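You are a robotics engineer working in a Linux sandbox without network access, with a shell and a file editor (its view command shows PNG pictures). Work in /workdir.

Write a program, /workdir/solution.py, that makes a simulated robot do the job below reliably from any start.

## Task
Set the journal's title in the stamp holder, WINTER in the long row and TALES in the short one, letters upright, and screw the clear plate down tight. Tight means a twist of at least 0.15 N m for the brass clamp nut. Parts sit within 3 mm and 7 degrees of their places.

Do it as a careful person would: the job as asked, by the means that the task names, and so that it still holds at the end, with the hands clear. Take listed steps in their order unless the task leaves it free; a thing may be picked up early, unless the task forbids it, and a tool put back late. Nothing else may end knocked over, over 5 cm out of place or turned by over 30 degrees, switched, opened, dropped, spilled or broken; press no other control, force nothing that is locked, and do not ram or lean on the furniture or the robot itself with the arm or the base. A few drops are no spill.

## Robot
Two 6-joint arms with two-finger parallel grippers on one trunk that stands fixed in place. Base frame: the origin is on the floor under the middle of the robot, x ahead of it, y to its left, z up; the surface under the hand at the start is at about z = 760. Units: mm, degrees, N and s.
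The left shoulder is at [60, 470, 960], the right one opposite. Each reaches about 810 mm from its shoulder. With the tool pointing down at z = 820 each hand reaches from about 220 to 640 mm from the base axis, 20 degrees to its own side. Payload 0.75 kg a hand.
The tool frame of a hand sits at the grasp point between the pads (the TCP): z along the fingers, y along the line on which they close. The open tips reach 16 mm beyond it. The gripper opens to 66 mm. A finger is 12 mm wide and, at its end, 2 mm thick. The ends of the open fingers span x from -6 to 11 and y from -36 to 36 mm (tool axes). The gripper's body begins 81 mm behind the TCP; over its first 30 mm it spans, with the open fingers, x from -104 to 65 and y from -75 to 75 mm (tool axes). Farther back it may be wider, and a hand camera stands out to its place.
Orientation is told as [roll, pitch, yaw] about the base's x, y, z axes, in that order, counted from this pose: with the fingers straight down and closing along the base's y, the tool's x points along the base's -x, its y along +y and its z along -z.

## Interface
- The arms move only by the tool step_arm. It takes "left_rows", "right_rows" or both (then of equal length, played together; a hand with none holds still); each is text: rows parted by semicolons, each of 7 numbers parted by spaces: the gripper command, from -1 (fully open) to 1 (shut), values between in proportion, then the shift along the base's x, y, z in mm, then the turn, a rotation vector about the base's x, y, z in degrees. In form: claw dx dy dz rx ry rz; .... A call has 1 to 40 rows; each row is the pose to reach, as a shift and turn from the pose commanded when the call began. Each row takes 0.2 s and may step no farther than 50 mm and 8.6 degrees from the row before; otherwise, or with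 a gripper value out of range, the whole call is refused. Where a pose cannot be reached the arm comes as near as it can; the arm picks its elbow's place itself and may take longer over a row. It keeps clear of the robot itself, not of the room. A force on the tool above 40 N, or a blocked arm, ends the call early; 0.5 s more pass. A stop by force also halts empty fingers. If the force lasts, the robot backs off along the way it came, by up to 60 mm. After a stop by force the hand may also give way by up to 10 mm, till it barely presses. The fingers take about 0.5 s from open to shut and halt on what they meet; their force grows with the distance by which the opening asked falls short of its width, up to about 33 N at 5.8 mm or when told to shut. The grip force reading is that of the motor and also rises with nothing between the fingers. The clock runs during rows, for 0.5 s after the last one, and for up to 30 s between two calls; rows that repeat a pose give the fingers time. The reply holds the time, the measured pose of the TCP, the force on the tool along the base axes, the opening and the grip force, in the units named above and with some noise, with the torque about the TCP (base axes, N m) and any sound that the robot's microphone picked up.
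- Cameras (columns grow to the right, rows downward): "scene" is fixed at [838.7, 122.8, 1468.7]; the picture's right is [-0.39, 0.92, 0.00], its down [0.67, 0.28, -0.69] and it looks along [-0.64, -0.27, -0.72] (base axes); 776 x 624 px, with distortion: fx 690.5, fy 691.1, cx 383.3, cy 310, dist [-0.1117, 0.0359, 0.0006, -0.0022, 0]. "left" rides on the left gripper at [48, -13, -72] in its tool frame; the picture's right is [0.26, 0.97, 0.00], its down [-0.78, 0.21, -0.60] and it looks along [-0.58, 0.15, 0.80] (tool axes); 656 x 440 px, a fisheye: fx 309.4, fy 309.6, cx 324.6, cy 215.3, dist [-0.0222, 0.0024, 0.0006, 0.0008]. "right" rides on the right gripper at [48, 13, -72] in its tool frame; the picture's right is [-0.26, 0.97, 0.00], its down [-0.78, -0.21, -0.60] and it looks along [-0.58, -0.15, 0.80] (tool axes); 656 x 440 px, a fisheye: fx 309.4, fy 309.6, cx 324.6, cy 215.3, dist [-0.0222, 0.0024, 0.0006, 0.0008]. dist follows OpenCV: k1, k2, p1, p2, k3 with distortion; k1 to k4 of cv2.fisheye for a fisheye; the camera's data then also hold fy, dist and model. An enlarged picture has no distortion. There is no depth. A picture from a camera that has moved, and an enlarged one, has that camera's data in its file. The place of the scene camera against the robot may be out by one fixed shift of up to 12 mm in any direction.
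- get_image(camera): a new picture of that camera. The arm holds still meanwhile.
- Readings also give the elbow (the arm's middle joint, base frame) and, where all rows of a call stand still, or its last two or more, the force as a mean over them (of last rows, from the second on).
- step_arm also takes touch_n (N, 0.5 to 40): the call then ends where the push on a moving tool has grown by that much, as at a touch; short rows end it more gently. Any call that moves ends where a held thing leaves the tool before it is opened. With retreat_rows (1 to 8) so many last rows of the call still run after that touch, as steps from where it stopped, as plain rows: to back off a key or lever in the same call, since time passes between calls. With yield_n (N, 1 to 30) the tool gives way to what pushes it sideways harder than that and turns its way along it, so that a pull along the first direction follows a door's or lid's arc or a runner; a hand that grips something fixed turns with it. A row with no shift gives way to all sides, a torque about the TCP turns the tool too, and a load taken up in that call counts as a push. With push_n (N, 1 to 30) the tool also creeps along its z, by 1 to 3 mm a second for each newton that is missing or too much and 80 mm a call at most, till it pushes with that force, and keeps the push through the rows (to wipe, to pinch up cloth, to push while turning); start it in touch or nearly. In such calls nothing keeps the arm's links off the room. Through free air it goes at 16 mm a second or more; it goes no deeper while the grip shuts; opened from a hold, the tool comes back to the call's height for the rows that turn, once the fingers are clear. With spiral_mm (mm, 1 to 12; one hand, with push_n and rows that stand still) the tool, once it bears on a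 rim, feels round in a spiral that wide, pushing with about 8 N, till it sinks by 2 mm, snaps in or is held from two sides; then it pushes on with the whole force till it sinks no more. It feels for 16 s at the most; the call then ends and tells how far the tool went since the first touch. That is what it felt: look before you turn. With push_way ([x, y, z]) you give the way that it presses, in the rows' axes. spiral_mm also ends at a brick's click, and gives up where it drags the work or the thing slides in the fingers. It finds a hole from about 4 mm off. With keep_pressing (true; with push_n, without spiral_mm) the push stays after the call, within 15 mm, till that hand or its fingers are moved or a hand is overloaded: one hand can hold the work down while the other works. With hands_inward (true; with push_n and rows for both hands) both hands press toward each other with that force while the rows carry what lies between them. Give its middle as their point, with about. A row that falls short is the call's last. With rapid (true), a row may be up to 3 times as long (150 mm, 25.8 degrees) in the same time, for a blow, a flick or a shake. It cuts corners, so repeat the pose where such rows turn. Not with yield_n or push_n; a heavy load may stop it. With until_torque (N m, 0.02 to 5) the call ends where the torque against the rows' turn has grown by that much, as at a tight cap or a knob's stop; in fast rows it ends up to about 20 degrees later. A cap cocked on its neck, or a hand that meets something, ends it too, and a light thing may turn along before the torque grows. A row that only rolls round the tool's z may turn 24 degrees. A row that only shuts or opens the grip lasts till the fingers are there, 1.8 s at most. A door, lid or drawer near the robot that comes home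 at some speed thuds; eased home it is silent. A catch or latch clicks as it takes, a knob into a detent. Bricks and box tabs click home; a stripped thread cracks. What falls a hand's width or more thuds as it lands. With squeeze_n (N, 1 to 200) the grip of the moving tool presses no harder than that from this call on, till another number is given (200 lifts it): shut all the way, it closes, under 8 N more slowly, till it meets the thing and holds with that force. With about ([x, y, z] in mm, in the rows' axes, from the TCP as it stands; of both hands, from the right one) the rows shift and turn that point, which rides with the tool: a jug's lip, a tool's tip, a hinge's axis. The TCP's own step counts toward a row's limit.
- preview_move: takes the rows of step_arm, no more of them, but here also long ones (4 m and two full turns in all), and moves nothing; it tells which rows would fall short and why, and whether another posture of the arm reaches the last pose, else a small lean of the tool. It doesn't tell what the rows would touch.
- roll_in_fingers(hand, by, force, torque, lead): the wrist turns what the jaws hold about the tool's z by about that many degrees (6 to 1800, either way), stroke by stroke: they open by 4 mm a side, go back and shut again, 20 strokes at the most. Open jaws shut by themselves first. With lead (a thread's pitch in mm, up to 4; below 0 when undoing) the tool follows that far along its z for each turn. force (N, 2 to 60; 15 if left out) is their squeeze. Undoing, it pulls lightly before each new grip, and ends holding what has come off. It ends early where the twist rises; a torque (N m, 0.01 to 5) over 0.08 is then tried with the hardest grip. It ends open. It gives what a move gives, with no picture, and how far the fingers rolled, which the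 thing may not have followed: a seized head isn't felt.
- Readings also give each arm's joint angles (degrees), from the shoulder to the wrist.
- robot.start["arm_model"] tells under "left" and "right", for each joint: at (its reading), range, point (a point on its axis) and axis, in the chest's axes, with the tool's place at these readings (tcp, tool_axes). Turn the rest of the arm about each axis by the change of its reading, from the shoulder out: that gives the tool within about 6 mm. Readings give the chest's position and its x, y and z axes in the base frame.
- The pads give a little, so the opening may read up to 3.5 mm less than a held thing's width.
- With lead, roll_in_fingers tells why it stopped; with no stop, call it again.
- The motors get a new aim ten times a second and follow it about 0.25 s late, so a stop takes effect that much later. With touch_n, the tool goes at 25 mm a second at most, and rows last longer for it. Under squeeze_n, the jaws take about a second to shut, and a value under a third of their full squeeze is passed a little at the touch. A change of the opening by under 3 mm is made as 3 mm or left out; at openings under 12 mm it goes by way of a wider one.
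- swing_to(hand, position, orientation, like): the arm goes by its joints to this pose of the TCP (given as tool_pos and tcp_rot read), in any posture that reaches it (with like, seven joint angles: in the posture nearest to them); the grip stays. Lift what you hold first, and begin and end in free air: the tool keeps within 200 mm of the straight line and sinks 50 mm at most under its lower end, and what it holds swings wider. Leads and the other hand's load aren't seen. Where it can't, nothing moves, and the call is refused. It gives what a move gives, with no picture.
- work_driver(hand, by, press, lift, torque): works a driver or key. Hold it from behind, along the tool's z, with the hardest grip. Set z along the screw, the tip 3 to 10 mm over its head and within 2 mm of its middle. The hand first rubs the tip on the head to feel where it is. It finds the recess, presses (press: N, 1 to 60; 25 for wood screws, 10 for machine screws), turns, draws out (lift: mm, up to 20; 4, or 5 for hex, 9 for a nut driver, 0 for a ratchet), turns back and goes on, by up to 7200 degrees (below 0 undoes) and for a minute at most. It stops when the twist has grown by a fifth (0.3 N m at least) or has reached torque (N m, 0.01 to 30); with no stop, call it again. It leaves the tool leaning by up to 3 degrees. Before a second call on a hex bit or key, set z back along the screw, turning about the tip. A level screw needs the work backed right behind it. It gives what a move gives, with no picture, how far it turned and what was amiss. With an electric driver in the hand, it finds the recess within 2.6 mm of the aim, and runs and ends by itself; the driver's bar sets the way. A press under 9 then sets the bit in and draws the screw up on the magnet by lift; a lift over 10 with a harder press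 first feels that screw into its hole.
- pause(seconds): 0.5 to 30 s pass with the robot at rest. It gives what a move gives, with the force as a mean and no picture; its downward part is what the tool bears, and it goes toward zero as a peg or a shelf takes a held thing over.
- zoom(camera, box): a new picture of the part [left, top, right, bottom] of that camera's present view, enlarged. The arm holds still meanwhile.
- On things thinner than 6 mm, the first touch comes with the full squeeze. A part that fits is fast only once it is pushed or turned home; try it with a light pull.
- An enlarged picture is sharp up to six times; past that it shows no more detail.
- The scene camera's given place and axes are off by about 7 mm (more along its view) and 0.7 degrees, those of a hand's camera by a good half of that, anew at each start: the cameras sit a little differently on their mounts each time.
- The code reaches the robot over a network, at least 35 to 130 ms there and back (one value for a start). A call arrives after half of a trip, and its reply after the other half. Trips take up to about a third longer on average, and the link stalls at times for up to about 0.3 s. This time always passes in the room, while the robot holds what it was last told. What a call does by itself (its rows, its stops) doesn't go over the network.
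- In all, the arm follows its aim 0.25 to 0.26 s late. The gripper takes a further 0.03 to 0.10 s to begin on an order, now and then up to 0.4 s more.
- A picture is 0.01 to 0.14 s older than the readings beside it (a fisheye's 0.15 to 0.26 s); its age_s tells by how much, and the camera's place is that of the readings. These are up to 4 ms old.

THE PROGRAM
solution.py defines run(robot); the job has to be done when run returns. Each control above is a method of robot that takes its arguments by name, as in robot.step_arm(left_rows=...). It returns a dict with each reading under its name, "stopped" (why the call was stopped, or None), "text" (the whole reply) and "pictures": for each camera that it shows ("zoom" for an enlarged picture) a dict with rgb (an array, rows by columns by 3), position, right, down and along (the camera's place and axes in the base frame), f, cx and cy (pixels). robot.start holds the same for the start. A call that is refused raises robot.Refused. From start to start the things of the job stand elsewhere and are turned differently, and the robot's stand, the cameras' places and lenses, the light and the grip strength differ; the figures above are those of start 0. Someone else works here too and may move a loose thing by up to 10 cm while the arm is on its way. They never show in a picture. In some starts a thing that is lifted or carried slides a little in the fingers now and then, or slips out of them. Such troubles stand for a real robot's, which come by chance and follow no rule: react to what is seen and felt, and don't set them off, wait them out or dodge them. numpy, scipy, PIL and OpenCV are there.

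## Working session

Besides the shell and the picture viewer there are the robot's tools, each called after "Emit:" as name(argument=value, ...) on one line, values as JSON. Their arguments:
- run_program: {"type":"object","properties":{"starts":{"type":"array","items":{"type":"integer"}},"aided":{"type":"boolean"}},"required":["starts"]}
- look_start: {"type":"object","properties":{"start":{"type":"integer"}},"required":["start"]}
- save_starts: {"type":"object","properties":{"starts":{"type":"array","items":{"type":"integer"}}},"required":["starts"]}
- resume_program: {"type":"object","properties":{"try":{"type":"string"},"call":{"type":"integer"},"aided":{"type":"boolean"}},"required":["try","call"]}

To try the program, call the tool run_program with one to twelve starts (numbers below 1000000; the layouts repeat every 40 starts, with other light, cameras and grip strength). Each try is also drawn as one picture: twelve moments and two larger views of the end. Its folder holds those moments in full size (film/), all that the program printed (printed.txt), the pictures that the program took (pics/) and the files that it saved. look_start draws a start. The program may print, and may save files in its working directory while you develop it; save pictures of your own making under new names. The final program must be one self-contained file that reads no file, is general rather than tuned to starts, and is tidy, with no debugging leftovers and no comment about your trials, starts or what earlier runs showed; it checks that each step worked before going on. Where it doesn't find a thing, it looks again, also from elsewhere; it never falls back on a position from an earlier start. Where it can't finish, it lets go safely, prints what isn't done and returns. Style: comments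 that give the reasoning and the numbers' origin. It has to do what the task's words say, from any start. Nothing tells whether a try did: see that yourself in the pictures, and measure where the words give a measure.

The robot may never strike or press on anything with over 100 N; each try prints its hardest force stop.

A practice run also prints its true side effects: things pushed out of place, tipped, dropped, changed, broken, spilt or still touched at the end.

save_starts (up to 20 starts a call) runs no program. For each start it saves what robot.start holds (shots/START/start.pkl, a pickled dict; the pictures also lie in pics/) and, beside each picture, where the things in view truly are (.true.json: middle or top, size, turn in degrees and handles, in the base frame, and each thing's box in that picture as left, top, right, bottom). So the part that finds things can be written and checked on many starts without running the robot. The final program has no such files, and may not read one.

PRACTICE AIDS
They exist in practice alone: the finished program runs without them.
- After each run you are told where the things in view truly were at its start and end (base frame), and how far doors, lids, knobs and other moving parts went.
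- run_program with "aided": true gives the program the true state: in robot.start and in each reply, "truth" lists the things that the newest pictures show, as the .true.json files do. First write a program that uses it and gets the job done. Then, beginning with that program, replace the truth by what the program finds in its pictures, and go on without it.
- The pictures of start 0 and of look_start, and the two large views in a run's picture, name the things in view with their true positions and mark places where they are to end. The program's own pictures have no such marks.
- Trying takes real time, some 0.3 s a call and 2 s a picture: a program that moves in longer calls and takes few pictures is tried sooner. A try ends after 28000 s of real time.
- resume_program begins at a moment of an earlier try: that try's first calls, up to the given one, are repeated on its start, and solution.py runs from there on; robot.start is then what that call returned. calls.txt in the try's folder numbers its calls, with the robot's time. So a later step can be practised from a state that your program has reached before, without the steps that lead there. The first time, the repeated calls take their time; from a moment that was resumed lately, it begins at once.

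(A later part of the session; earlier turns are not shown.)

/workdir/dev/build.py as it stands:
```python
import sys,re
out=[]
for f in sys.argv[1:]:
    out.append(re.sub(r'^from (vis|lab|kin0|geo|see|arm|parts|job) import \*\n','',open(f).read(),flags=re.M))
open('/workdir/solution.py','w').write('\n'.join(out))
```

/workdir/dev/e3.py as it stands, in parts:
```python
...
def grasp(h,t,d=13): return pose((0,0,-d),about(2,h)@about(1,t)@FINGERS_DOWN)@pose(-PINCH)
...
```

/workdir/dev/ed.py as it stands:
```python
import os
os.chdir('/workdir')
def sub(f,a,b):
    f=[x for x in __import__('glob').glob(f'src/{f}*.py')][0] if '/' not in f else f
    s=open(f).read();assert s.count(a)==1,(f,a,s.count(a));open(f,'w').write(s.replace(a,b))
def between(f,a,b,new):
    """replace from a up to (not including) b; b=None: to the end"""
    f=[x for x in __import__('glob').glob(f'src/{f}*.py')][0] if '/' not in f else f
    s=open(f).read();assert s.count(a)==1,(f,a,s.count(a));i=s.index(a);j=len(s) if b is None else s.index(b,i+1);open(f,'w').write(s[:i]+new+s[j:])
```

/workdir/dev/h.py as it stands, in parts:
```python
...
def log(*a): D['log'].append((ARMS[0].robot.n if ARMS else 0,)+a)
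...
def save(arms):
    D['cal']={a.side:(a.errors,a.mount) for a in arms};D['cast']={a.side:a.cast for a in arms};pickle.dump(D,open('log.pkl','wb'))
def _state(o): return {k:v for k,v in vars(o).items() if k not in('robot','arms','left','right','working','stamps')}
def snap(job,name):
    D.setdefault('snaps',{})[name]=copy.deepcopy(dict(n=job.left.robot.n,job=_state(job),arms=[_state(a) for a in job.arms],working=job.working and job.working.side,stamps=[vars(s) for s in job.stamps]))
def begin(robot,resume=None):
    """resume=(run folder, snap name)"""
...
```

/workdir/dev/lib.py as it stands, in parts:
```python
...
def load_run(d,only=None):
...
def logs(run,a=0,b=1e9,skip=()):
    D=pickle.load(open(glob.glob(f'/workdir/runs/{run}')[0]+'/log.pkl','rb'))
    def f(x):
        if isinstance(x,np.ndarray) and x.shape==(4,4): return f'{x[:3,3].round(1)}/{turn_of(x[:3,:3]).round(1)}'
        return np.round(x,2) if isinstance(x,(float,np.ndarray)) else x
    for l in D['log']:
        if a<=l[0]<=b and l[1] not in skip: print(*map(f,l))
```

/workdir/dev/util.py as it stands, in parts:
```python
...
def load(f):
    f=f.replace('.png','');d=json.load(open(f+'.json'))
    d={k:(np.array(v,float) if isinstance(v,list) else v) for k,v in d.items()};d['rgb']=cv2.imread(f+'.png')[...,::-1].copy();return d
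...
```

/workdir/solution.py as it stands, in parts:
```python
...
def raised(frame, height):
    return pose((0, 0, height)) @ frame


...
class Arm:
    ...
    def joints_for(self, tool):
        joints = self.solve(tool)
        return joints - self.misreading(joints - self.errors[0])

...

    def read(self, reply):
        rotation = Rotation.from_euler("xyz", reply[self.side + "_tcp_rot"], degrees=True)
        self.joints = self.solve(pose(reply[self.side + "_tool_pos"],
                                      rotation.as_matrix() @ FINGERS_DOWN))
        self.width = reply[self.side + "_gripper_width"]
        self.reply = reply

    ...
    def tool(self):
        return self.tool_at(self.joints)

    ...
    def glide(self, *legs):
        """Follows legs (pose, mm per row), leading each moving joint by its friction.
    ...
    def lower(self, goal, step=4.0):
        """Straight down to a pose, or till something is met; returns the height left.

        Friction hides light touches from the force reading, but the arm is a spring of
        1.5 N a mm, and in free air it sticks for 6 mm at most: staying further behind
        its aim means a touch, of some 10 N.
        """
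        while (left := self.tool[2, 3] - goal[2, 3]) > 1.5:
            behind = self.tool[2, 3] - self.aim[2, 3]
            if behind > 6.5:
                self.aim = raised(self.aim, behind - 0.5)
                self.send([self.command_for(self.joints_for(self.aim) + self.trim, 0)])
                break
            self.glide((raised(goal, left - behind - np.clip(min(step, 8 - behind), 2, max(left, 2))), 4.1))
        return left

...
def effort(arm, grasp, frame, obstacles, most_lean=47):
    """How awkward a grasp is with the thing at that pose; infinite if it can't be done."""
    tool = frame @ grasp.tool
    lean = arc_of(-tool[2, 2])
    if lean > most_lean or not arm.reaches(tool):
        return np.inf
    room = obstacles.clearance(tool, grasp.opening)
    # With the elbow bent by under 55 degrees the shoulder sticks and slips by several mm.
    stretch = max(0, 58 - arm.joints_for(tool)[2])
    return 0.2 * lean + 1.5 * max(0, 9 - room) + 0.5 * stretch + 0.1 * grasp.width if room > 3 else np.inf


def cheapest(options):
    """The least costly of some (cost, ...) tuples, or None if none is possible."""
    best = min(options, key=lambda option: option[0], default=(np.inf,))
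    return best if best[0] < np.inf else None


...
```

View /workdir/dev/p.png

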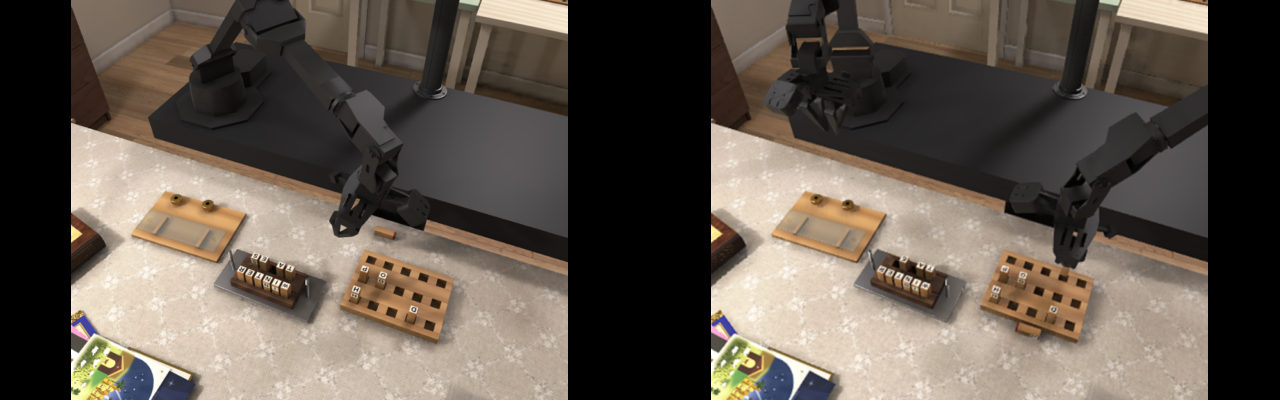

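```bash
cd /workdir/dev; cat > t.py <<'E'
from ed import *
between('d_arm','''        Friction hides light touches from the force reading''','''                self.aim = raised(self.aim, behind - 0.5)''','''        Friction hides light touches from the force reading, but the arm is a spring of
        1.5 N a mm, and in free air it sticks for 6 mm at most: staying further behind
        its aim means a touch, of some 10 N. Stretched out it is softer and sticks longer.
        """
        sticking = 6.5 + 0.12 * self.stretch(goal)
        while (left := self.tool[2, 3] - goal[2, 3]) > 1.5:
            behind = self.tool[2, 3] - self.aim[2, 3]
            if behind > sticking:
''')
sub('d_arm','''            self.glide((raised(goal, left - behind - np.clip(min(step, 8 - behind), 2, max(left, 2))), 4.1))
''','''            down = np.clip(min(step, sticking + 1.5 - behind), 2, max(left, 2))
            self.glide((raised(goal, left - behind - down), 4.1))
''')
sub('d_arm','''    def read(self, reply):''','''    def stretch(self, tool):
        """Degrees by which the elbow is straighter than 58, from where on moves scatter more."""
        return max(0, 58 - self.joints_for(tool)[2])

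    def read(self, reply):''')
between('e_plan','''    # With the elbow bent by under 55''','''def cheapest''','''    if room < 3:
        return np.inf
    return 0.2 * lean + 1.5 * max(0, 9 - room) + 0.5 * arm.stretch(tool) + 0.1 * grasp.width


''')
E
python3 t.py
cat > full.py <<'E'
def _snapped(name):
    f=getattr(Job,name)
    def g(job,*a,**k):
        snap(job,job.left.robot.n);log('begin',name,*a,job.left.reply['time'],job.right.reply['time']);return f(job,*a,**k)
    setattr(Job,name,g)
for _n in('survey','lay_plate','fit_nut','screw','withdraw'): _snapped(_n)
_run,_Job=run,Job
def run(robot):
    global Job
    job=begin(robot);Job=lambda r:job
    try: _run(robot)
    except Exception: print(traceback.format_exc()[-700:])
    finally: save(job.arms)
E
python3 build.py ../src/*.py h.py full.py; python3 -c "import ast;ast.parse(open('/workdir/solution.py').read())"
```

```text
(no output)
```

Emit:
run_program(starts=[40,43,33,5,7])

```text
start 40: the program ran to its end; ended at 2377 s after 1338 calls; force stops 0; side effects: none; picture: runs/025_start40/film.png
truly, at the start (base frame, mm): letter a stamp middle [446.0, 147.0, 781.0], turned -137.0 degrees; letter e stamp middle [487.0, 73.0, 781.0], turned 144.0 degrees; letter e stamp middle [416.0, 51.0, 787.0], turned -90.0 degrees; letter i stamp middle [370.0, 153.0, 787.0], turned -90.0 degrees; letter l stamp middle [448.0, 89.0, 767.0], turned 92.0 degrees; letter n stamp middle [370.0, 119.0, 787.0], turned -85.0 degrees; letter r stamp middle [324.0, 153.0, 787.0], turned -90.0 degrees; letter s stamp middle [324.0, 119.0, 787.0], turned -90.0 degrees; letter t stamp middle [324.0, 85.0, 787.0], turned -90.0 degrees; letter t stamp middle [324.0, 51.0, 787.0], turned -90.0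 degrees; letter w stamp middle [324.0, 17.0, 787.0], turned -90.0 degrees; clear clamp plate middle [406.0, -358.0, 779.0], turned -86.0 degrees; brass clamp nut middle [325.0, -346.0, 775.0], turned -117.0 degrees; brass clamp nut middle [338.0, -418.0, 775.0], turned -139.0 degrees; letter p stamp middle [370.0, 17.0, 787.0], turned -90.0 degrees; letter o stamp middle [370.0, 51.0, 787.0], turned -90.0 degrees
truly, at the end (base frame, mm): letter a stamp middle [398.0, -127.0, 789.0], turned -83.0 degrees; letter e stamp middle [402.0, -161.0, 789.0], turned -83.0 degrees; letter e stamp middle [439.0, -165.0, 789.0], turned -83.0 degrees; letter i stamp middle [432.0, -114.0, 789.0], turned -83.0 degrees; letter l stamp middle [400.0, -144.0, 789.0], turned -83.0 degrees; letter n stamp middle [434.0, -131.0, 789.0], turned -83.0 degrees; letter r stamp middle [441.0, -182.0, 789.0], turned -83.0 degrees; letter s stamp middle [404.0, -178.0, 789.0], turned -83.0 degrees; letter t stamp middle [396.0, -110.0, 789.0], turned -83.0 degrees; letter t stamp middle [437.0, -148.0, 789.0], turned -83.0 degrees; letter w stamp middle [430.0, -97.0, 789.0], turned -83.0 degrees; clear clamp plate middle [417.0, -142.0, 813.0], turned 97.0 degrees; brass clamp nut middle [427.0, -217.0, 823.0], turned -28.0 degrees; brass clamp nut middle [408.0, -66.0, 823.0], turned 134.0 degrees; small parts board middle [378.0, -360.0, 768.0], turned -86.0 degrees; stamp holder middle [418.0, -142.0, 793.0], turned -83.0 degrees
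truly, parts that move: journal cover turns from 0 (shut) to 192 (open) degrees: -0 at the start, -0 to -0 on the way, -0 at the end; front leaf of the bethlehem card turns from 0 (shut) to 180 (open) degrees: -0 at the start, -0 to -0 on the way, -0 at the end
Trouble: the right arm did not get there: stopped in row 4 (right hand): the held thing left the tool; the commanded pose is now the measured one.
Trouble: the right arm did not get there: stopped in row 3 (right hand): the held thing left the tool; the commanded pose is now the measured one.
The title is set and clamped.

start 43: the program ran to its end; ended at 2739 s after 1327 calls; force stops 0; side effects: none; picture: runs/025_start43/film.png
truly, at the start (base frame, mm): letter a stamp middle [416.0, 53.0, 787.0], turned -90.0 degrees; letter e stamp middle [416.0, -15.0, 787.0], turned -90.0 degrees; letter e stamp middle [467.0, 56.0, 767.0], turned -72.0 degrees; letter i stamp middle [370.0, 53.0, 787.0], turned -90.0 degrees; letter l stamp middle [457.0, -39.0, 781.0], turned 142.0 degrees; letter n stamp middle [498.0, -48.0, 781.0], turned 28.0 degrees; letter r stamp middle [324.0, 53.0, 787.0], turned -90.0 degrees; letter s stamp middle [324.0, 19.0, 787.0], turned -90.0 degrees; letter t stamp middle [446.0, 3.0, 781.0], turned 20.0 degrees; letter t stamp middle [324.0, -49.0, 787.0], turned -90.0 degrees; letter w stamp middle [264.0, -38.0, 767.0], turned -144.0 degrees; clear clamp plate middle [380.0, -477.0, 779.0], turned -93.0 degrees; brass clamp nut middle [315.0, -439.0, 775.0], turned -93.0 degrees; brass clamp nut middle [475.0, -519.0, 767.0], turned 1.0 degrees; letter d stamp middle [416.0, 19.0, 787.0], turned -90.0 degrees; letter o stamp middle [370.0, -49.0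, 787.0], turned -90.0 degrees
truly, at the end (base frame, mm): letter a stamp middle [422.0, -223.0, 789.0], turned -90.0 degrees; letter e stamp middle [458.0, -265.0, 789.0], turned -90.0 degrees; letter e stamp middle [229.0, -109.0, 781.0], turned 61.0 degrees; letter i stamp middle [458.0, -214.0, 789.0], turned -90.0 degrees; letter l stamp middle [422.0, -240.0, 789.0], turned -90.0 degrees; letter n stamp middle [458.0, -231.0, 789.0], turned -90.0 degrees; letter r stamp middle [458.0, -283.0, 789.0], turned -90.0 degrees; letter s stamp middle [422.0, -274.0, 789.0], turned -90.0 degrees; letter t stamp middle [422.0, -205.0, 789.0], turned -90.0 degrees; letter t stamp middle [458.0, -248.0, 789.0], turned -90.0 degrees; letter w stamp middle [458.0, -197.0, 789.0], turned -90.0 degrees; clear clamp plate middle [380.0, -477.0, 779.0], turned -93.0 degrees; brass clamp nut middle [315.0, -439.0, 775.0], turned -93.0 degrees; brass clamp nut middle [475.0, -519.0, 767.0], turned 1.0 degrees; small parts board middle [352.0, -475.0, 768.0], turned -93.0 degrees; stamp holder middle [440.0, -240.0, 793.0], turned -90.0 degrees
truly, parts that move: journal cover turns from 0 (shut) to 192 (open) degrees: -0 at the start, -0 to -0 on the way, -0 at the end; front leaf of the bethlehem card turns from 0 (shut) to 180 (open) degrees: -0 at the start, -0 to -0 on the way, -0 at the end; third journal page turns from 0 (shut) to 178 (open) degrees: -0 at the start, -0 to -0 on the way, -0 at the end
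Trouble: no stamp was found, or could be reached, for E.
Trouble: no stamp was found, or could be reached, for A L E.
Trouble: no stamp was found, or could be reached, for E.
Trouble: no stamp was found, or could be reached, for A L E.
Trouble: no stamp was found, or could be reached, for E.
Trouble: no stamp was found, or could be reached, for E.
Trouble: no stamp was found, or could be reached, for E.
Trouble: no stamp was found, or could be reached, for A L E.
Trouble: no stamp was found, or could be reached, for E.
Trouble: no stamp was found, or could be reached, for A L E.
Not done: setting the title, and screwing the plate down.

start 33: the program crashed; ended at 4102 s after 2071 calls; force stops 0; side effects: none; picture: runs/025_start33/film.png
truly, at the start (base frame, mm): letter a stamp middle [416.0, 203.0, 787.0], turned -90.0 degrees; letter e stamp middle [469.0, 132.0, 781.0], turned -101.0 degrees; letter e stamp middle [461.0, 105.0, 781.0], turned 92.0 degrees; letter i stamp middle [370.0, 203.0, 787.0], turned -90.0 degrees; letter l stamp middle [446.0, 211.0, 781.0], turned 71.0 degrees; letter n stamp middle [370.0, 135.0, 787.0], turned -90.0 degrees; letter r stamp middle [324.0, 203.0, 787.0], turned -90.0 degrees; letter s stamp middle [324.0, 169.0, 787.0], turned -90.0 degrees; letter t stamp middle [500.0, 114.0, 781.0], turned -40.0 degrees; letter t stamp middle [324.0, 101.0, 787.0], turned -90.0 degrees; letter w stamp middle [349.0, -19.0, 781.0], turned -24.0 degrees; clear clamp plate middle [393.0, -320.0, 779.0], turned -88.0 degrees; brass clamp nut middle [474.0, -328.0, 767.0], turned -157.0 degrees; brass clamp nut middle [309.0, -307.0, 775.0], turned -31.0 degrees; letter o stamp middle [370.0, 101.0,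 787.0], turned -90.0 degrees; letter d stamp middle [416.0, 169.0, 787.0], turned -90.0 degrees
truly, at the end (base frame, mm): letter a stamp middle [420.0, -74.0, 789.0], turned -91.0 degrees; letter e stamp middle [455.0, -118.0, 789.0], turned -91.0 degrees; letter e stamp middle [419.0, -109.0, 789.0], turned -91.0 degrees; letter i stamp middle [456.0, -66.0, 789.0], turned -91.0 degrees; letter l stamp middle [419.0, -91.0, 789.0], turned -92.0 degrees; letter n stamp middle [456.0, -83.0, 789.0], turned -91.0 degrees; letter r stamp middle [455.0, -135.0, 789.0], turned -91.0 degrees; letter s stamp middle [419.0, -125.0, 789.0], turned -92.0 degrees; letter t stamp middle [421.0, -57.0, 789.0], turned -91.0 degrees; letter t stamp middle [456.0, -101.0, 789.0], turned -91.0 degrees; letter w stamp middle [456.0, -49.0, 789.0], turned -92.0 degrees; clear clamp plate middle [438.0, -91.0, 813.0], turned 89.0 degrees; brass clamp nut middle [485.0, -323.0, 767.0], turned -143.0 degrees; brass clamp nut middle [436.0, -168.0, 823.0], turned 111.0 degrees; small parts board middle [365.0, -321.0, 768.0], turned -88.0 degrees; letter d stamp middle [416.0, 169.0, 787.0], turned -90.0 degrees
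truly, parts that move: journal cover turns from 0 (shut) to 192 (open) degrees: -0 at the start, -0 to -0 on the way, -0 at the end; front leaf of the bethlehem card turns from 0 (shut) to 180 (open) degrees: -0 at the start, -0 to -0 on the way, -0 at the end; front leaf of the gold-bordered star card turns from 0 (shut) to 180 (open) degrees: -0 at the start, -0 to -0 on the way, -0 at the end
Trouble: a stud is out of reach.
Trouble: a stud is out of reach.
Trouble: a stud is out of reach.
Trouble: a stud is out of reach.
Trouble: a stud is out of reach.
Trouble: a stud is out of reach.
Trouble: a stud is out of reach.
Trouble: a stud is out of reach.
Trouble: a stud is out of reach.
Trouble: a stud is out of reach.
Not done: screwing the plate down.
Traceback (most recent call last):
  File "solution.py", line 1764, in run
    finally: save(job.arms)
             ~~~~^^^^^^^^^^
  File "solution.py", line 1732, in save
    D['cal']={a.side:(a.errors,a.mount) for a in arms};D['cast']={a.side:a.cast for a in arms};pickle.dump(D,open('log.pkl','wb'))
                                                                                               ~~~~~~~~~~~^^^^^^^^^^^^^^^^^^^^^^^^
_pickle.PicklingError: Can't pickle <class '<run_path>.Grasp'>: import of module '<run_path>' failed

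start 5: the program crashed; ended at 2875 s after 1515 calls; force stops 0; side effects: none; picture: runs/025_start5/film.png
truly, at the start (base frame, mm): letter a stamp middle [416.0, 153.0, 787.0], turned -90.0 degrees; letter e stamp middle [416.0, 85.0, 787.0], turned -90.0 degrees; letter e stamp middle [416.0, 51.0, 787.0], turned -90.0 degrees; letter i stamp middle [370.0, 153.0, 787.0], turned -90.0 degrees; letter l stamp middle [370.0, 119.0, 787.0], turned -90.0 degrees; letter n stamp middle [478.0, 65.0, 781.0], turned -84.0 degrees; letter r stamp middle [324.0, 153.0, 787.0], turned -90.0 degrees; letter s stamp middle [324.0, 119.0, 787.0], turned -90.0 degrees; letter t stamp middle [324.0, 85.0, 787.0], turned -90.0 degrees; letter t stamp middle [324.0, 51.0, 787.0], turned -90.0 degrees; letter w stamp middle [324.0, 17.0, 787.0], turned -90.0 degrees; clear clamp plate middle [388.0, -375.0, 779.0], turned -90.0 degrees; brass clamp nut middle [474.0, -422.0, 767.0], turned 76.0 degrees; brass clamp nut middle [310.0, -383.0, 775.0], turned 103.0 degrees; letter d stamp middle [416.0, 119.0, 787.0], turned -90.0 degrees; letter o stamp middle [370.0, 51.0, 787.0], turned -90.0 degrees
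truly, at the end (base frame, mm): letter a stamp middle [399.0, -129.0, 789.0], turned -81.0 degrees; letter e stamp middle [404.0, -163.0, 789.0], turned -80.0 degrees; letter e stamp middle [441.0, -165.0, 789.0], turned -80.0 degrees; letter i stamp middle [433.0, -115.0, 789.0], turned -81.0 degrees; letter l stamp middle [402.0, -146.0, 789.0], turned -81.0 degrees; letter n stamp middle [435.0, -131.0, 789.0], turned -81.0 degrees; letter r stamp middle [444.0, -182.0, 789.0], turned -81.0 degrees; letter s stamp middle [407.0, -179.0, 789.0], turned -80.0 degrees; letter t stamp middle [396.0, -112.0, 789.0], turned -81.0 degrees; letter t stamp middle [438.0, -149.0, 789.0], turned -80.0 degrees; letter w stamp middle [430.0, -98.0, 789.0], turned -81.0 degrees; clear clamp plate middle [419.0, -143.0, 813.0], turned 99.0 degrees; brass clamp nut middle [407.0, -68.0, 823.0], turned -10.0 degrees; brass clamp nut middle [432.0, -218.0, 823.0], turned 179.0 degrees; small parts board middle [360.0, -375.0, 768.0], turned -90.0 degrees; stamp holder middle [419.0, -143.0, 793.0], turned -81.0 degrees
truly, parts that move: journal cover turns from 0 (shut) to 192 (open) degrees: -0 at the start, -0 to -0 on the way, -0 at the end; third journal page turns from 0 (shut) to 178 (open) degrees: -0 at the start, -0 to -0 on the way, -0 at the end; front leaf of the bethlehem card turns from 0 (shut) to 180 (open) degrees: -0 at the start, -0 to -0 on the way, -0 at the end; front leaf of the gold-bordered star card turns from 0 (shut) to 180 (open) degrees: -0 at the start, -0 to -0 on the way, -0 at the end
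Trouble: the clear plate is not where it should be.
Trouble: the right arm did not get there: stopped in row 4 (right hand): the held thing left the tool; the commanded pose is now the measured one.
Trouble: the right arm did not get there: stopped in row 3 (right hand): the held thing left the tool; the commanded pose is now the measured one.
Trouble: the right arm did not get there: stopped in row 3 (right hand): the held thing left the tool; the commanded pose is now the measured one.
The title is set and clamped.
Traceback (most recent call last):
  File "solution.py", line 1764, in run
    finally: save(job.arms)
             ~~~~^^^^^^^^^^
  File "solution.py", line 1732, in save
    D['cal']={a.side:(a.errors,a.mount) for a in arms};D['cast']={a.side:a.cast for a in arms};pickle.dump(D,open('log.pkl','wb'))
                                                                                               ~~~~~~~~~~~^^^^^^^^^^^^^^^^^^^^^^^^
_pickle.PicklingError: Can't pickle <class '<run_path>.Grasp'>: import of module '<run_path>' failed

start 7: the program ran to its end; ended at 1802 s after 1052 calls; force stops 0; side effects: none; picture: runs/025_start7/film.png
truly, at the start (base frame, mm): letter a stamp middle [416.0, 153.0, 787.0], turned -90.0 degrees; letter e stamp middle [465.0, 119.0, 767.0], turned 180.0 degrees; letter e stamp middle [416.0, 51.0, 787.0], turned -90.0 degrees; letter i stamp middle [370.0, 153.0, 787.0], turned -90.0 degrees; letter l stamp middle [370.0, 119.0, 787.0], turned -90.0 degrees; letter n stamp middle [370.0, 85.0, 787.0], turned -90.0 degrees; letter r stamp middle [324.0, 153.0, 787.0], turned -90.0 degrees; letter s stamp middle [471.0, 54.0, 781.0], turned 67.0 degrees; letter t stamp middle [448.0, 178.0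, 781.0], turned 12.0 degrees; letter t stamp middle [324.0, 51.0, 787.0], turned -90.0 degrees; letter w stamp middle [324.0, 17.0, 787.0], turned -90.0 degrees; clear clamp plate middle [374.0, -363.0, 779.0], turned -96.0 degrees; brass clamp nut middle [447.0, -400.0, 767.0], turned -168.0 degrees; brass clamp nut middle [317.0, -349.0, 775.0], turned -140.0 degrees; letter o stamp middle [370.0, 51.0, 787.0], turned -90.0 degrees; letter d stamp middle [416.0, 119.0, 787.0], turned -90.0 degrees
truly, at the end (base frame, mm): letter a stamp middle [412.0, -127.0, 789.0], turned -90.0 degrees; letter e stamp middle [412.0, -161.0, 789.0], turned -90.0 degrees; letter e stamp middle [449.0, -169.0, 789.0], turned -90.0 degrees; letter i stamp middle [449.0, -118.0, 789.0], turned -90.0 degrees; letter l stamp middle [413.0, -144.0, 789.0], turned -90.0 degrees; letter n stamp middle [449.0, -135.0, 789.0], turned -90.0 degrees; letter r stamp middle [449.0, -186.0, 789.0], turned -90.0 degrees; letter s stamp middle [413.0, -178.0, 789.0], turned -90.0 degrees; letter t stamp middle [412.0, -109.0, 789.0], turned -90.0 degrees; letter t stamp middle [448.0, -152.0, 789.0], turned -90.0 degrees; letter w stamp middle [448.0, -101.0, 789.0], turned -90.0 degrees; clear clamp plate middle [429.0, -144.0, 813.0], turned -90.0 degrees; brass clamp nut middle [431.0, -68.0, 823.0], turned -106.0 degrees; brass clamp nut middle [430.0, -220.0, 823.0], turned 157.0 degrees; small parts board middle [346.0, -360.0, 768.0], turned -96.0 degrees; stamp holder middle [430.0, -144.0, 793.0], turned -90.0 degrees
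truly, parts that move: journal cover turns from 0 (shut) to 192 (open) degrees: -0 at the start, -0 to -0 on the way, -0 at the end; third journal page turns from 0 (shut) to 178 (open) degrees: -0 at the start, -0 to -0 on the way, -0 at the end; front leaf of the bethlehem card turns from 0 (shut) to 180 (open) degrees: -0 at the start, -0 to -0 on the way, -0 at the end
The title is set and clamped.
```

```bash
cd /workdir/dev; sed -i "s/if k not in('robot','arms','left','right','working','stamps')/if k not in('robot','arms','left','right','working','stamps','load')/" h.py; cat > t.py <<'E'
from lib import *
for r in('025_start40','025_start7'):
    D=pickle.load(open(f'/workdir/runs/{r}/log.pkl','rb'));n=[l[0] for l in D['log'] if l[1]=='begin' and l[2]=='lay_plate'][0]
    o=''
    for l in D['log']:
        if l[0]<n: continue
        if l[1]=='gap': o+=f' [{l[0]}]{l[2]:.1f}'
        elif l[1] in('begin','tight','trouble','nut left','plate left'): o+='\n'+' '.join(str(np.round(x,2) if isinstance(x,(float,np.ndarray)) else x)[:60] for x in l)
    print(o)
E
python3 t.py
```

```text
665 begin lay_plate 1090.1 1186.6
719 plate left 3.52
737 plate left -0.81
746 begin fit_nut 75.0 1090.1 1328.0
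775 nut left 5.72
777 begin screw 75.0 1090.1 1378.6 [793]6.2 [807]5.5 [818]3.9 [830]3.6 [841]2.4 [863]1.8 [884]0.9
886 begin fit_nut -75.0 1090.1 1550.7
913 nut left 6.02
915 begin screw -75.0 1090.1 1601.8 [930]6.2 [943]5.7 [955]4.8 [970]3.7 [983]2.7 [1008]1.9 [1029]1.6 [1051]0.2
1058 tight 92.0 0.18 [-0.02 -0.04  0.    0.15  0.23  0.23] 0.04
1061 begin screw 75.0 1090.1 1823.7 [1077]1.0
1086 tight 78.0 1.03 [0.17 0.16 0.15 0.22 0.2  0.23] 0.04
1089 begin screw -75.0 1090.1 1865.6 [1105]0.1
1110 trouble the right arm did not get there: stopped in row 4 (right han
1110 begin withdraw 1090.1 1893.2
1113 begin survey 1090.1 1898.9
1188 begin screw -75.0 1966.4 2074.5 [1202]-0.1
1208 trouble the right arm did not get there: stopped in row 3 (right han
1208 begin withdraw 1966.4 2106.2
1211 begin survey 1966.4 2111.8
1290 begin screw -75.0 2175.0 2288.1 [1305]-0.1
1308 tight 17.0 -0.14 [0.   0.   0.12 0.33] 0.04
1311 begin screw 75.0 2175.0 2324.7 [1329]0.7
1333 tight 17.0 0.72 [0.   0.   0.15 0.24 0.24] 0.04

652 begin lay_plate 1050.1 1157.3
694 plate left 0.62
703 begin fit_nut 75.0 1050.1 1254.7
727 nut left 6.39
729 begin screw 75.0 1050.1 1294.7 [745]6.4 [756]5.5 [769]4.6 [780]3.9 [792]3.0 [815]2.3 [836]1.0
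838 begin fit_nut -75.0 1050.1 1467.9
864 nut left 5.96
866 begin screw -75.0 1050.1 1516.3 [881]6.5 [896]5.5 [909]4.5 [921]3.5 [933]2.5 [955]1.9 [976]0.8
991 tight 280.0 0.82 [-0.04 -0.01  0.12  0.15  0.31  0.33] 0.06
994 begin screw 75.0 1050.1 1713.3 [1009]1.6
1022 tight 221.0 1.63 [-0.03 -0.01  0.02  0.24  0.28  0.34] 0.06
1025 begin screw -75.0 1050.1 1754.5 [1044]0.0
1046 tight 3 0.01 [0.   0.   0.36] 0.06
```

```bash
cd /workdir/dev; cat >> lib.py <<'E'
def tw(run,a,b):
    D,A,_=load_run(run,lambda i,p:False);A=A['right']
    for n,k,r,t,_,w,aim,cm in D['calls']:
        if a<=n<=b and k in('step_arm','swing_to'):
            A.read(r);print(n,'/'.join(w[:2])[:16],'q6 %.1f c6 %.1f'%(A.joints[5],cm['right'][1][5]),A.tool[:3,3].round(1),'d',(A.tool[:3,3]-aim['right'][:3,3]).round(1),'w',A.width,'g',r['right_finger_force'],'Tz',r['right_torque'][2],r['right_ft_force'],(r.get('stopped') or '')[:30])
E
cat > t.py <<'E'
from lib import *
tw('025_start40',1051,1059);tw('025_start40',1077,1087);tw('025_start40',1104,1111);tw('025_start40',1202,1208);tw('025_start40',1305,1309)
E
python3 t.py
```

```text
1051 glide/settle q6 -159.9 c6 -160.0 [427.5 -63.  838.8] d [-0.1 -0.7  0.2] w 32.2 g 0.0 Tz 0.0 [-4.8, -5.9, -1.3] 
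1052 grip/stroke q6 -159.8 c6 -160.0 [427.3 -62.4 838.4] d [-0.3 -0.1 -0.2] w 22.8 g 33.0 Tz 0.01 [5.7, 8.2, 1.1] 
1053 twist/stroke q6 -157.3 c6 -160.0 [427.3 -62.4 838.4] d [-0.3 -0.1 -0.2] w 22.8 g 32.7 Tz 0.02 [3.6, 4.3, 0.4] 
1054 twist/stroke q6 -132.5 c6 -157.0 [426.8 -62.  838.4] d [-0.8  0.3 -0.2] w 22.8 g 32.9 Tz 0.0 [3.6, 4.9, 0.3] 
1055 twist/stroke q6 -107.9 c6 -132.0 [426.6 -61.4 838.7] d [-1.   0.9  0.1] w 22.8 g 33.0 Tz 0.04 [2.7, 4.4, 0.2] 
1056 twist/stroke q6 -83.5 c6 -107.0 [426.4 -61.  838.7] d [-1.2  1.3  0.1] w 22.8 g 33.1 Tz 0.19 [-1.4, -0.9, 0.0] 
1057 twist/stroke q6 -73.2 c6 -82.0 [426.4 -60.9 838.7] d [-1.2  1.4  0.1] w 22.8 g 32.9 Tz 0.27 [-2.5, -2.9, -0.1] 
1058 twist/stroke q6 -70.0 c6 -71.0 [426.9 -61.  838.7] d [-0.7  1.4  0.1] w 22.8 g 33.0 Tz 0.27 [1.5, 1.2, -0.2] 
1059 twist/stroke q6 -70.0 c6 -68.0 [426.5 -61.1 839.2] d [-1.1  1.2  0.6] w 22.8 g 33.1 Tz 0.04 [-7.8, -8.8, -0.5] 
1077 glide/settle q6 -159.8 c6 -160.0 [ 432.  -214.3  839.1] d [-0.6 -0.1 -0.3] w 32.8 g 0.0 Tz 0.04 [1.6, 2.0, 0.0] 
1078 grip/stroke q6 -159.9 c6 -160.0 [ 431.9 -214.2  839.1] d [-0.6 -0.  -0.3] w 22.2 g 32.7 Tz 0.0 [4.2, 4.1, 0.6] 
1079 twist/stroke q6 -157.8 c6 -160.0 [ 432.  -214.3  839.1] d [-0.6 -0.  -0.3] w 22.2 g 32.8 Tz 0.11 [3.4, 2.6, 0.1] 
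1080 twist/stroke q6 -139.3 c6 -157.0 [ 431.7 -213.9  839.1] d [-0.9  0.4 -0.3] w 22.2 g 32.3 Tz 0.14 [-0.4, 1.0, 0.3] 
1081 twist/stroke q6 -123.6 c6 -138.0 [ 431.7 -213.6  839.3] d [-0.8  0.7 -0.1] w 22.2 g 32.9 Tz 0.21 [-0.7, 0.2, 0.3] 
1082 twist/stroke q6 -114.6 c6 -122.0 [ 431.7 -213.4  839.2] d [-0.9  0.9 -0.2] w 22.2 g 32.8 Tz 0.2 [2.2, 1.3, 0.1] 
1083 twist/stroke q6 -104.8 c6 -113.0 [ 431.7 -213.3  839.2] d [-0.9  1.  -0.2] w 22.2 g 32.7 Tz 0.19 [0.8, 0.1, -0.7] 
1084 twist/stroke q6 -93.8 c6 -103.0 [ 431.6 -213.2  839.2] d [-1.   1.1 -0.2] w 22.2 g 33.1 Tz 0.26 [-4.3, -2.7, 1.2] 
1085 twist/stroke q6 -89.8 c6 -92.0 [ 431.6 -213.1  839.2] d [-1.   1.2 -0.2] w 22.2 g 33.1 Tz 0.24 [0.9, 1.0, -0.2] 
1086 twist/stroke q6 -84.1 c6 -88.0 [ 431.5 -213.1  839.2] d [-1.1  1.2 -0.2] w 22.2 g 32.8 Tz 0.27 [-1.6, -0.4, 0.3] 
1087 twist/stroke q6 -84.1 c6 -82.0 [ 431.6 -213.1  839.2] d [-1.   1.2 -0.2] w 22.2 g 33.2 Tz 0.0 [-2.8, -1.9, 0.4] 
1104 glide/settle q6 -160.3 c6 -160.0 [425.6 -62.9 838.3] d [-0.9 -0.1 -0.2] w 32.2 g 0.1 Tz -0.01 [1.1, 1.1, -0.3] 
1105 glide/settle q6 -160.0 c6 -160.2 [426.3 -62.9 840.1] d [-0.3 -0.1  1.6] w 32.2 g 0.0 Tz 0.0 [-4.2, -4.2, -2.8] 
1106 grip/stroke q6 -160.1 c6 -160.0 [426.2 -62.8 840.2] d [-0.4  0.   1.7] w 22.2 g 32.8 Tz -0.01 [-0.8, -1.3, 0.1] 
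1107 twist/stroke q6 -157.6 c6 -160.0 [426.5 -62.6 840.2] d [-0.1  0.2  1.7] w 22.0 g 32.7 Tz 0.02 [4.1, 3.8, -0.5] 
1108 twist/stroke q6 -132.3 c6 -157.0 [427.4 -62.6 840. ] d [0.8 0.3 1.6] w 22.0 g 32.5 Tz 0.05 [-4.4, -5.6, 0.3] 
1109 twist/stroke q6 -107.4 c6 -132.0 [432.4 -66.7 841.4] d [ 5.8 -3.8  2.9] w 0.0 g 24.2 Tz 0.0 [2.0, 3.9, 0.4] stopped in row 4 (right hand):
1110 swing/anchor q6 -107.4 c6 -107.4 [432.1 -67.3 841.4] d [-0.3 -0.6 -2. ] w 0.0 g 24.2 Tz 0.02 [-0.9, -1.6, -2.3] 
1111 grip/let_go q6 -107.4 c6 -107.4 [432.2 -67.2 841.5] d [-0.2 -0.5 -1.9] w 10.0 g 0.0 Tz -0.01 [5.1, 6.2, -0.7] 
1202 glide/settle q6 -160.3 c6 -160.0 [417.3 -63.1 839.1] d [-0.5 -0.3  0.8] w 32.0 g 0.2 Tz -0.02 [-3.4, -4.3, -1.0] 
1203 grip/stroke q6 -160.3 c6 -160.2 [417.  -63.  839.2] d [-0.8 -0.2  0.9] w 22.0 g 32.7 Tz -0.02 [-3.4, -4.6, -0.2] 
1204 twist/stroke q6 -158.0 c6 -160.2 [417.2 -62.9 839.2] d [-0.6 -0.1  0.9] w 22.0 g 33.3 Tz 0.1 [7.5, 7.5, 1.6] 
1205 twist/stroke q6 -139.0 c6 -157.2 [417.8 -62.5 839.2] d [0.  0.3 0.9] w 22.8 g 32.6 Tz 0.36 [-2.0, -4.0, 0.0] 
1206 twist/stroke q6 -135.1 c6 -137.2 [419.  -62.8 839.2] d [1.3 0.  0.9] w 22.2 g 32.4 Tz 0.11 [2.9, 3.6, -1.2] 
1207 twist/stroke q6 -115.5 c6 -134.2 [423.6 -66.6 840.1] d [ 5.9 -3.8  1.8] w 0.0 g 25.6 Tz 0.05 [0.0, -1.3, -1.1] stopped in row 3 (right hand):
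1208 swing/anchor q6 -115.5 c6 -115.5 [423.  -67.7 840.8] d [-0.7 -1.1 -1.3] w 0.0 g 26.0 Tz 0.02 [-4.2, -5.5, -1.9] 
1305 glide/settle q6 -160.1 c6 -160.0 [408.1 -62.9 838.8] d [-0.1 -0.   0.5] w 32.0 g 0.0 Tz 0.02 [-5.4, -7.5, -1.8] 
1306 grip/stroke q6 -160.0 c6 -160.0 [408.  -62.5 839.1] d [-0.2  0.4  0.8] w 22.0 g 33.1 Tz -0.05 [2.9, 4.3, 1.0] 
1307 twist/stroke q6 -158.3 c6 -160.0 [408.2 -62.4 839.1] d [0.  0.5 0.9] w 21.8 g 33.1 Tz 0.16 [3.9, 3.7, -0.1] 
1308 twist/stroke q6 -145.4 c6 -157.0 [410.  -61.9 839.2] d [1.8 0.9 1. ] w 22.5 g 32.9 Tz 0.37 [5.1, 3.7, -0.4] 
1309 twist/stroke q6 -145.7 c6 -143.0 [409.5 -61.9 839.2] d [1.3 1.  0.9] w 22.5 g 32.7 Tz 0.08 [-2.6, -2.8, 0.8] 
```

```bash
cd /workdir/dev; cat > t.py <<'E'
from lib import *
D=pickle.load(open('/workdir/runs/025_start43/log.pkl','rb'))
n=[l[0] for l in D['log'] if l[1]=='trouble'][0]
logs('025_start43',n-150,n+1,skip=('holder','held'))
for k,S in D['snaps'].items():
    if k>=n and k<n+400: print(k,[(s['letter'],*s['frame'][:3,3].round().astype(int).tolist()) for s in S['stamps'] if s['letter'] in('A','L','E',None)])
for r in('025_start43','025_start40','025_start7','017_start0','017_start1','017_start3','017_start4','016_start28'):
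    D=pickle.load(open(f'/workdir/runs/{r}/log.pkl','rb'));print(r,[np.percentile([c[2].get(s+'_finger_force',0) for c in D['calls']],99) for s in('left','right')])
E
python3 t.py
```

```text
430 moved None [337.8 101.5 767. ]/[ 110.4   29.6 -110.4] [337.8 101.5 767. ]/[ 110.4   29.6 -110.4]
430 move None left [308. 133. 767.]/[-69.3  69.3  69.3] [-13.9   0.   -3.9]/[166.3  -0.   68.9] [228.  32. 802.]/[  -0.   -0. -150.]
461 moved W [229.2  30.5 802.5]/[  -0.    -0.  -150.3] [228.  32. 802.]/[  -0.   -0. -150.]
461 move W left [229.2  30.5 802.5]/[  -0.    -0.  -150.3] [-11.    0.   -0.7]/[173.9  -0.   46.6] [260.   0. 802.]/[  -0.   -0. -150.]
492 moved W [261.   -2.6 802. ]/[  -0.    -0.  -149.7] [260.   0. 802.]/[  -0.   -0. -150.]
492 move W right [261.   -2.6 802. ]/[  -0.    -0.  -149.7] [-3.4  0.   3.2]/[180.  -0.   0.] [ 457.4 -201.6  811. ]/[ -0.   -0.  -90.6]
525 moved W [ 457.8 -200.3  811. ]/[ -0.   -0.  -90.7] [ 457.4 -201.6  811. ]/[ -0.   -0.  -90.6]
525 move None right [337.8 101.5 767. ]/[ 110.4   29.6 -110.4] [-13.9   0.   -3.9]/[166.3  -0.   68.9] [ 228. -112.  802.]/[  0.   0. 150.]
557 moved E [ 228.6 -110.6  801.8]/[ 0.   0.  59.9] [ 228. -112.  802.]/[  0.   0. 150.]
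557 trouble no stamp was found, or could be reached, for E
557 begin withdraw 876.0 983.5
557 [('E', 457, -270, 811), ('A', 422, -227, 811), ('L', 421, -244, 811), ('E', 229, -111, 802)]
561 [('E', 457, -270, 811), ('A', 422, -227, 811), ('L', 421, -244, 811), ('E', 229, -111, 802)]
636 [('E', 228, -110, 801), ('E', 455, -266, 808)]
672 [('E', 228, -110, 801), ('E', 455, -266, 808)]
676 [('E', 228, -110, 801), ('E', 455, -266, 808)]
753 [('E', 227, -110, 800), ('A', 422, -225, 808), ('L', 422, -241, 808), ('E', 457, -270, 808)]
757 [('E', 227, -110, 800), ('A', 422, -225, 808), ('L', 422, -241, 808), ('E', 457, -270, 808)]
833 [('E', 228, -111, 803), ('E', 457, -268, 808)]
836 [('E', 228, -111, 803), ('E', 457, -268, 808)]
916 [('E', 228, -110, 801), ('E', 459, -268, 808), ('L', 420, -242, 808), ('A', 420, -226, 808)]
919 [('E', 228, -110, 801), ('E', 459, -268, 808), ('L', 420, -242, 808), ('A', 420, -226, 808)]
025_start43 [np.float64(33.2), np.float64(33.4)]
025_start40 [np.float64(33.2), np.float64(33.56299999999999)]
025_start7 [np.float64(33.3), np.float64(33.6)]
017_start0 [np.float64(33.3), np.float64(33.5)]
017_start1 [np.float64(33.3), np.float64(33.5)]
017_start3 [np.float64(33.151), np.float64(33.6)]
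017_start4 [np.float64(33.1), np.float64(33.65800000000001)]
016_start28 [np.float64(0.2), np.float64(0.2)]
```

```bash
cd /workdir/dev; cat t_plan.py; ls ../runs/025_start5/pics | wc -l; ls ../runs/025_start5/pics | head -4; awk '{print $1,$2,$4}' ../runs/025_start5/calls.txt | grep zoom | awk '{printf "%d:%s(%d) ", NR,$1,$2}' | cut -c 600-1700
```

```text
from lib import *
D,A,V=load_run('010_start0',lambda i,p:False);r=Fake();r.start=D['start']
def world(s):
    j=Job(r);j.holder=HOLD(s);T=truth(s)
    for t in T:
        if t['name'].startswith('letter'):
            j.stamps.append(Stamp(None,lying(*t['centre'],t['yaw']+RNG.choice([0,180]))) if t['tilt'] else Stamp(t['name'][7].upper(),flat(*np.add(t['centre'],(0,0,21)),t['yaw'])));j.stamps[-1].k=t['name'][7].upper()
    R=[x for x in j.stamps if x.frame[2,3]>805];G='ADEEHILNOPRSTTW';best=None
    yaw=np.median([yaw_of(x.frame) for x in R]);cs=[]
    for x in R:
        i=G.index(x.letter)
        if x.letter not in'ET': cs.append(at(flat(*x.frame[:3,3],yaw),(-(i%5-2)*34*-1*-1,(i//5-1)*46,0))[:2])
    c=np.median(cs,0);j.rack=flat(*c,776,yaw)
    for i,k in enumerate(G):
        if k in'DHOP' and not any(x.letter==k for x in j.stamps): j.stamps.append(Stamp(k,j.rack@pose(((i%5-2)*34,-(i//5-1)*46,32))))
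    p=[t for t in T if 'plate' in t['name']][0];j.plate=flat(*p['centre'][:2],782,p['yaw']);g=level_grid((400,-100),300,16.,760.).reshape(-1,3)
    j.table=(g,np.minimum(g[:,0]-j.holder[0,3]+235,Obstacles([at(j.plate@pose((0,-28,0)),corners((-95,95),(-65,65),(0,1)))]).gaps(g)));return j
RNG=np.random.default_rng(0)
for s in map(int,sys.argv[1:]):
    j=world(s);o=[];t=time.time()
    try:
        for _ in range(30):
            st=j.next_move()
            if st is None: break
            x,(c,a,g,goal)=st;lean=arc_of(-(x.frame@g.tool)[2,2]);pk=apart(goal,j.holder)<60
            o.append(f"{x.letter or '_'}{'' if a.side=='right' else 'L'}{lean:.0f}{'e' if g.width>20 else ''}"+('' if pk else f"({goal[0,3]:.0f},{goal[1,3]:.0f})"));x.frame=goal
            if not x.letter and not is_lying(goal): x.letter=x.k;x.frame=goal@flat(0,0,0,RNG.choice([0,90,180,270]))
    except Trouble as e: o.append(str(e))
    print(s,len(o),'%.0fs'%(time.time()-t),*o)
440
000_left.json
000_left.png
000_right.json
000_right.png
(763) 55:417(790) 56:436(819) 57:441(832) 58:452(852) 59:464(868) 60:469(884) 61:480(903) 62:497(928) 63:502(941) 64:513(961) 65:525(977) 66:530(997) 67:543(1024) 68:558(1045) 69:563(1059) 70:576(1081) 71:588(1097) 72:593(1113) 73:604(1133) 74:619(1153) 75:624(1165) 76:628(1176) 77:632(1187) 78:636(1198) 79:639(1203) 80:651(1226) 81:675(1270) 82:678(1277) 83:681(1283) 84:684(1287) 85:687(1296) 86:691(1309) 87:695(1322) 88:699(1331) 89:702(1337) 90:705(1343) 91:708(1348) 92:711(1358) 93:714(1365) 94:717(1372) 95:720(1378) 96:723(1384) 97:727(1391) 98:730(1397) 99:733(1401) 100:737(1413) 101:740(1423) 102:743(1430) 103:746(1440) 104:749(1445) 105:761(1463) 106:778(1486) 107:782(1493) 108:786(1504) 109:790(1515) 110:794(1526) 111:797(1531) 112:811(1558) 113:813(1559) 114:825(1578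) 115:829(1583) 116:832(1588) 117:842(1607) 118:858(1628) 119:867(1642) 120:878(1663) 121:896(1697) 122:910(1723) 123:922(1745) 124:941(1773) 125:963(1802) 126:972(1822) 127:984(1844) 128:1002(1869) 129:1011(1881) 130:1024(1906) 131:1038(1932) 132:1050(1955) 133:1063(1980) 134:1084(2009) 135:1105(2039) 136:1124(2
```

```bash
cd /workdir/dev; ls ../runs/025_start5/pics | grep png | sed -n '78,86p'; python3 - <<'E'
import cv2,glob,numpy as np
F=sorted(glob.glob('/workdir/runs/025_start5/pics/*zoom.png'))
ims=[cv2.resize(cv2.imread(f),(400,400),interpolation=cv2.INTER_AREA) for f in F[75:81]]
cv2.imwrite('p.png',np.vstack([np.hstack(ims[:3]),np.hstack(ims[3:])]))
E
```

```text
1387_zoom.png
1390_zoom.png
1393_zoom.png
1396_zoom.png
1399_zoom.png
1402_zoom.png
1406_zoom.png
1409_zoom.png
1412_zoom.png
```

View /workdir/dev/p.png

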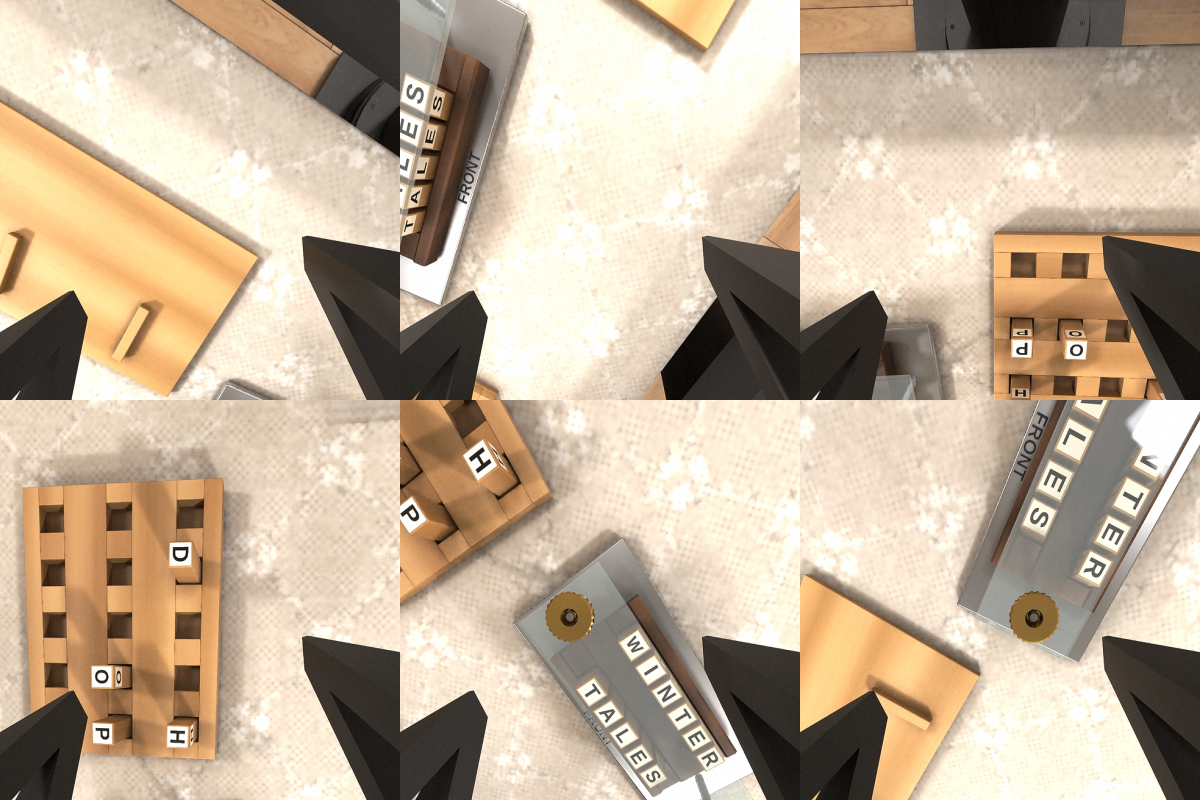

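```bash
cd /workdir/dev; python3 - <<'E'
import cv2,glob,numpy as np
ims=[cv2.resize(cv2.imread(f'/workdir/runs/025_start5/pics/{n}_zoom.png'),(400,400),interpolation=cv2.INTER_AREA) for n in(624,628,632,636,639,651)]
cv2.imwrite('p.png',np.vstack([np.hstack(ims[:3]),np.hstack(ims[3:])]))
E
sed -n '650,676p' ../runs/025_start5/calls.txt | awk '{printf "%s %s %s; ",$1,$2,$4}'
```

```text
650 1226.5 pause; 651 1226.6 zoom; 652 1235.3 step_arm; 653 1236.5 step_arm; 654 1237.7 step_arm; 655 1238.9 step_arm; 656 1240.3 step_arm; 657 1241.5 step_arm; 658 1242.9 step_arm; 659 1244.1 step_arm; 660 1245.3 step_arm; 661 1246.5 step_arm; 662 1247.7 step_arm; 663 1248.9 step_arm; 664 1250.1 step_arm; 665 1251.3 step_arm; 666 1252.4 step_arm; 667 1253.2 step_arm; 668 1254.6 step_arm; 669 1257.3 step_arm; 670 1259.7 step_arm; 671 1260.5 swing_to; 672 1265.3 step_arm; 673 1269.7 step_arm; 674 1270.8 pause; 675 1270.9 zoom; 676 1275.7 step_arm; [ WARN:0@0.007] global loadsave.cpp:275 findDecoder imread_('/workdir/runs/025_start5/pics/624_zoom.png'): can't open/read file: check file path/integrity
Traceback (most recent call last):
  File "<stdin>", line 2, in <module>
cv2.error: OpenCV(4.12.0) /io/opencv/modules/imgproc/src/resize.cpp:4208: error: (-215:Assertion failed) !ssize.empty() in function 'resize'
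```

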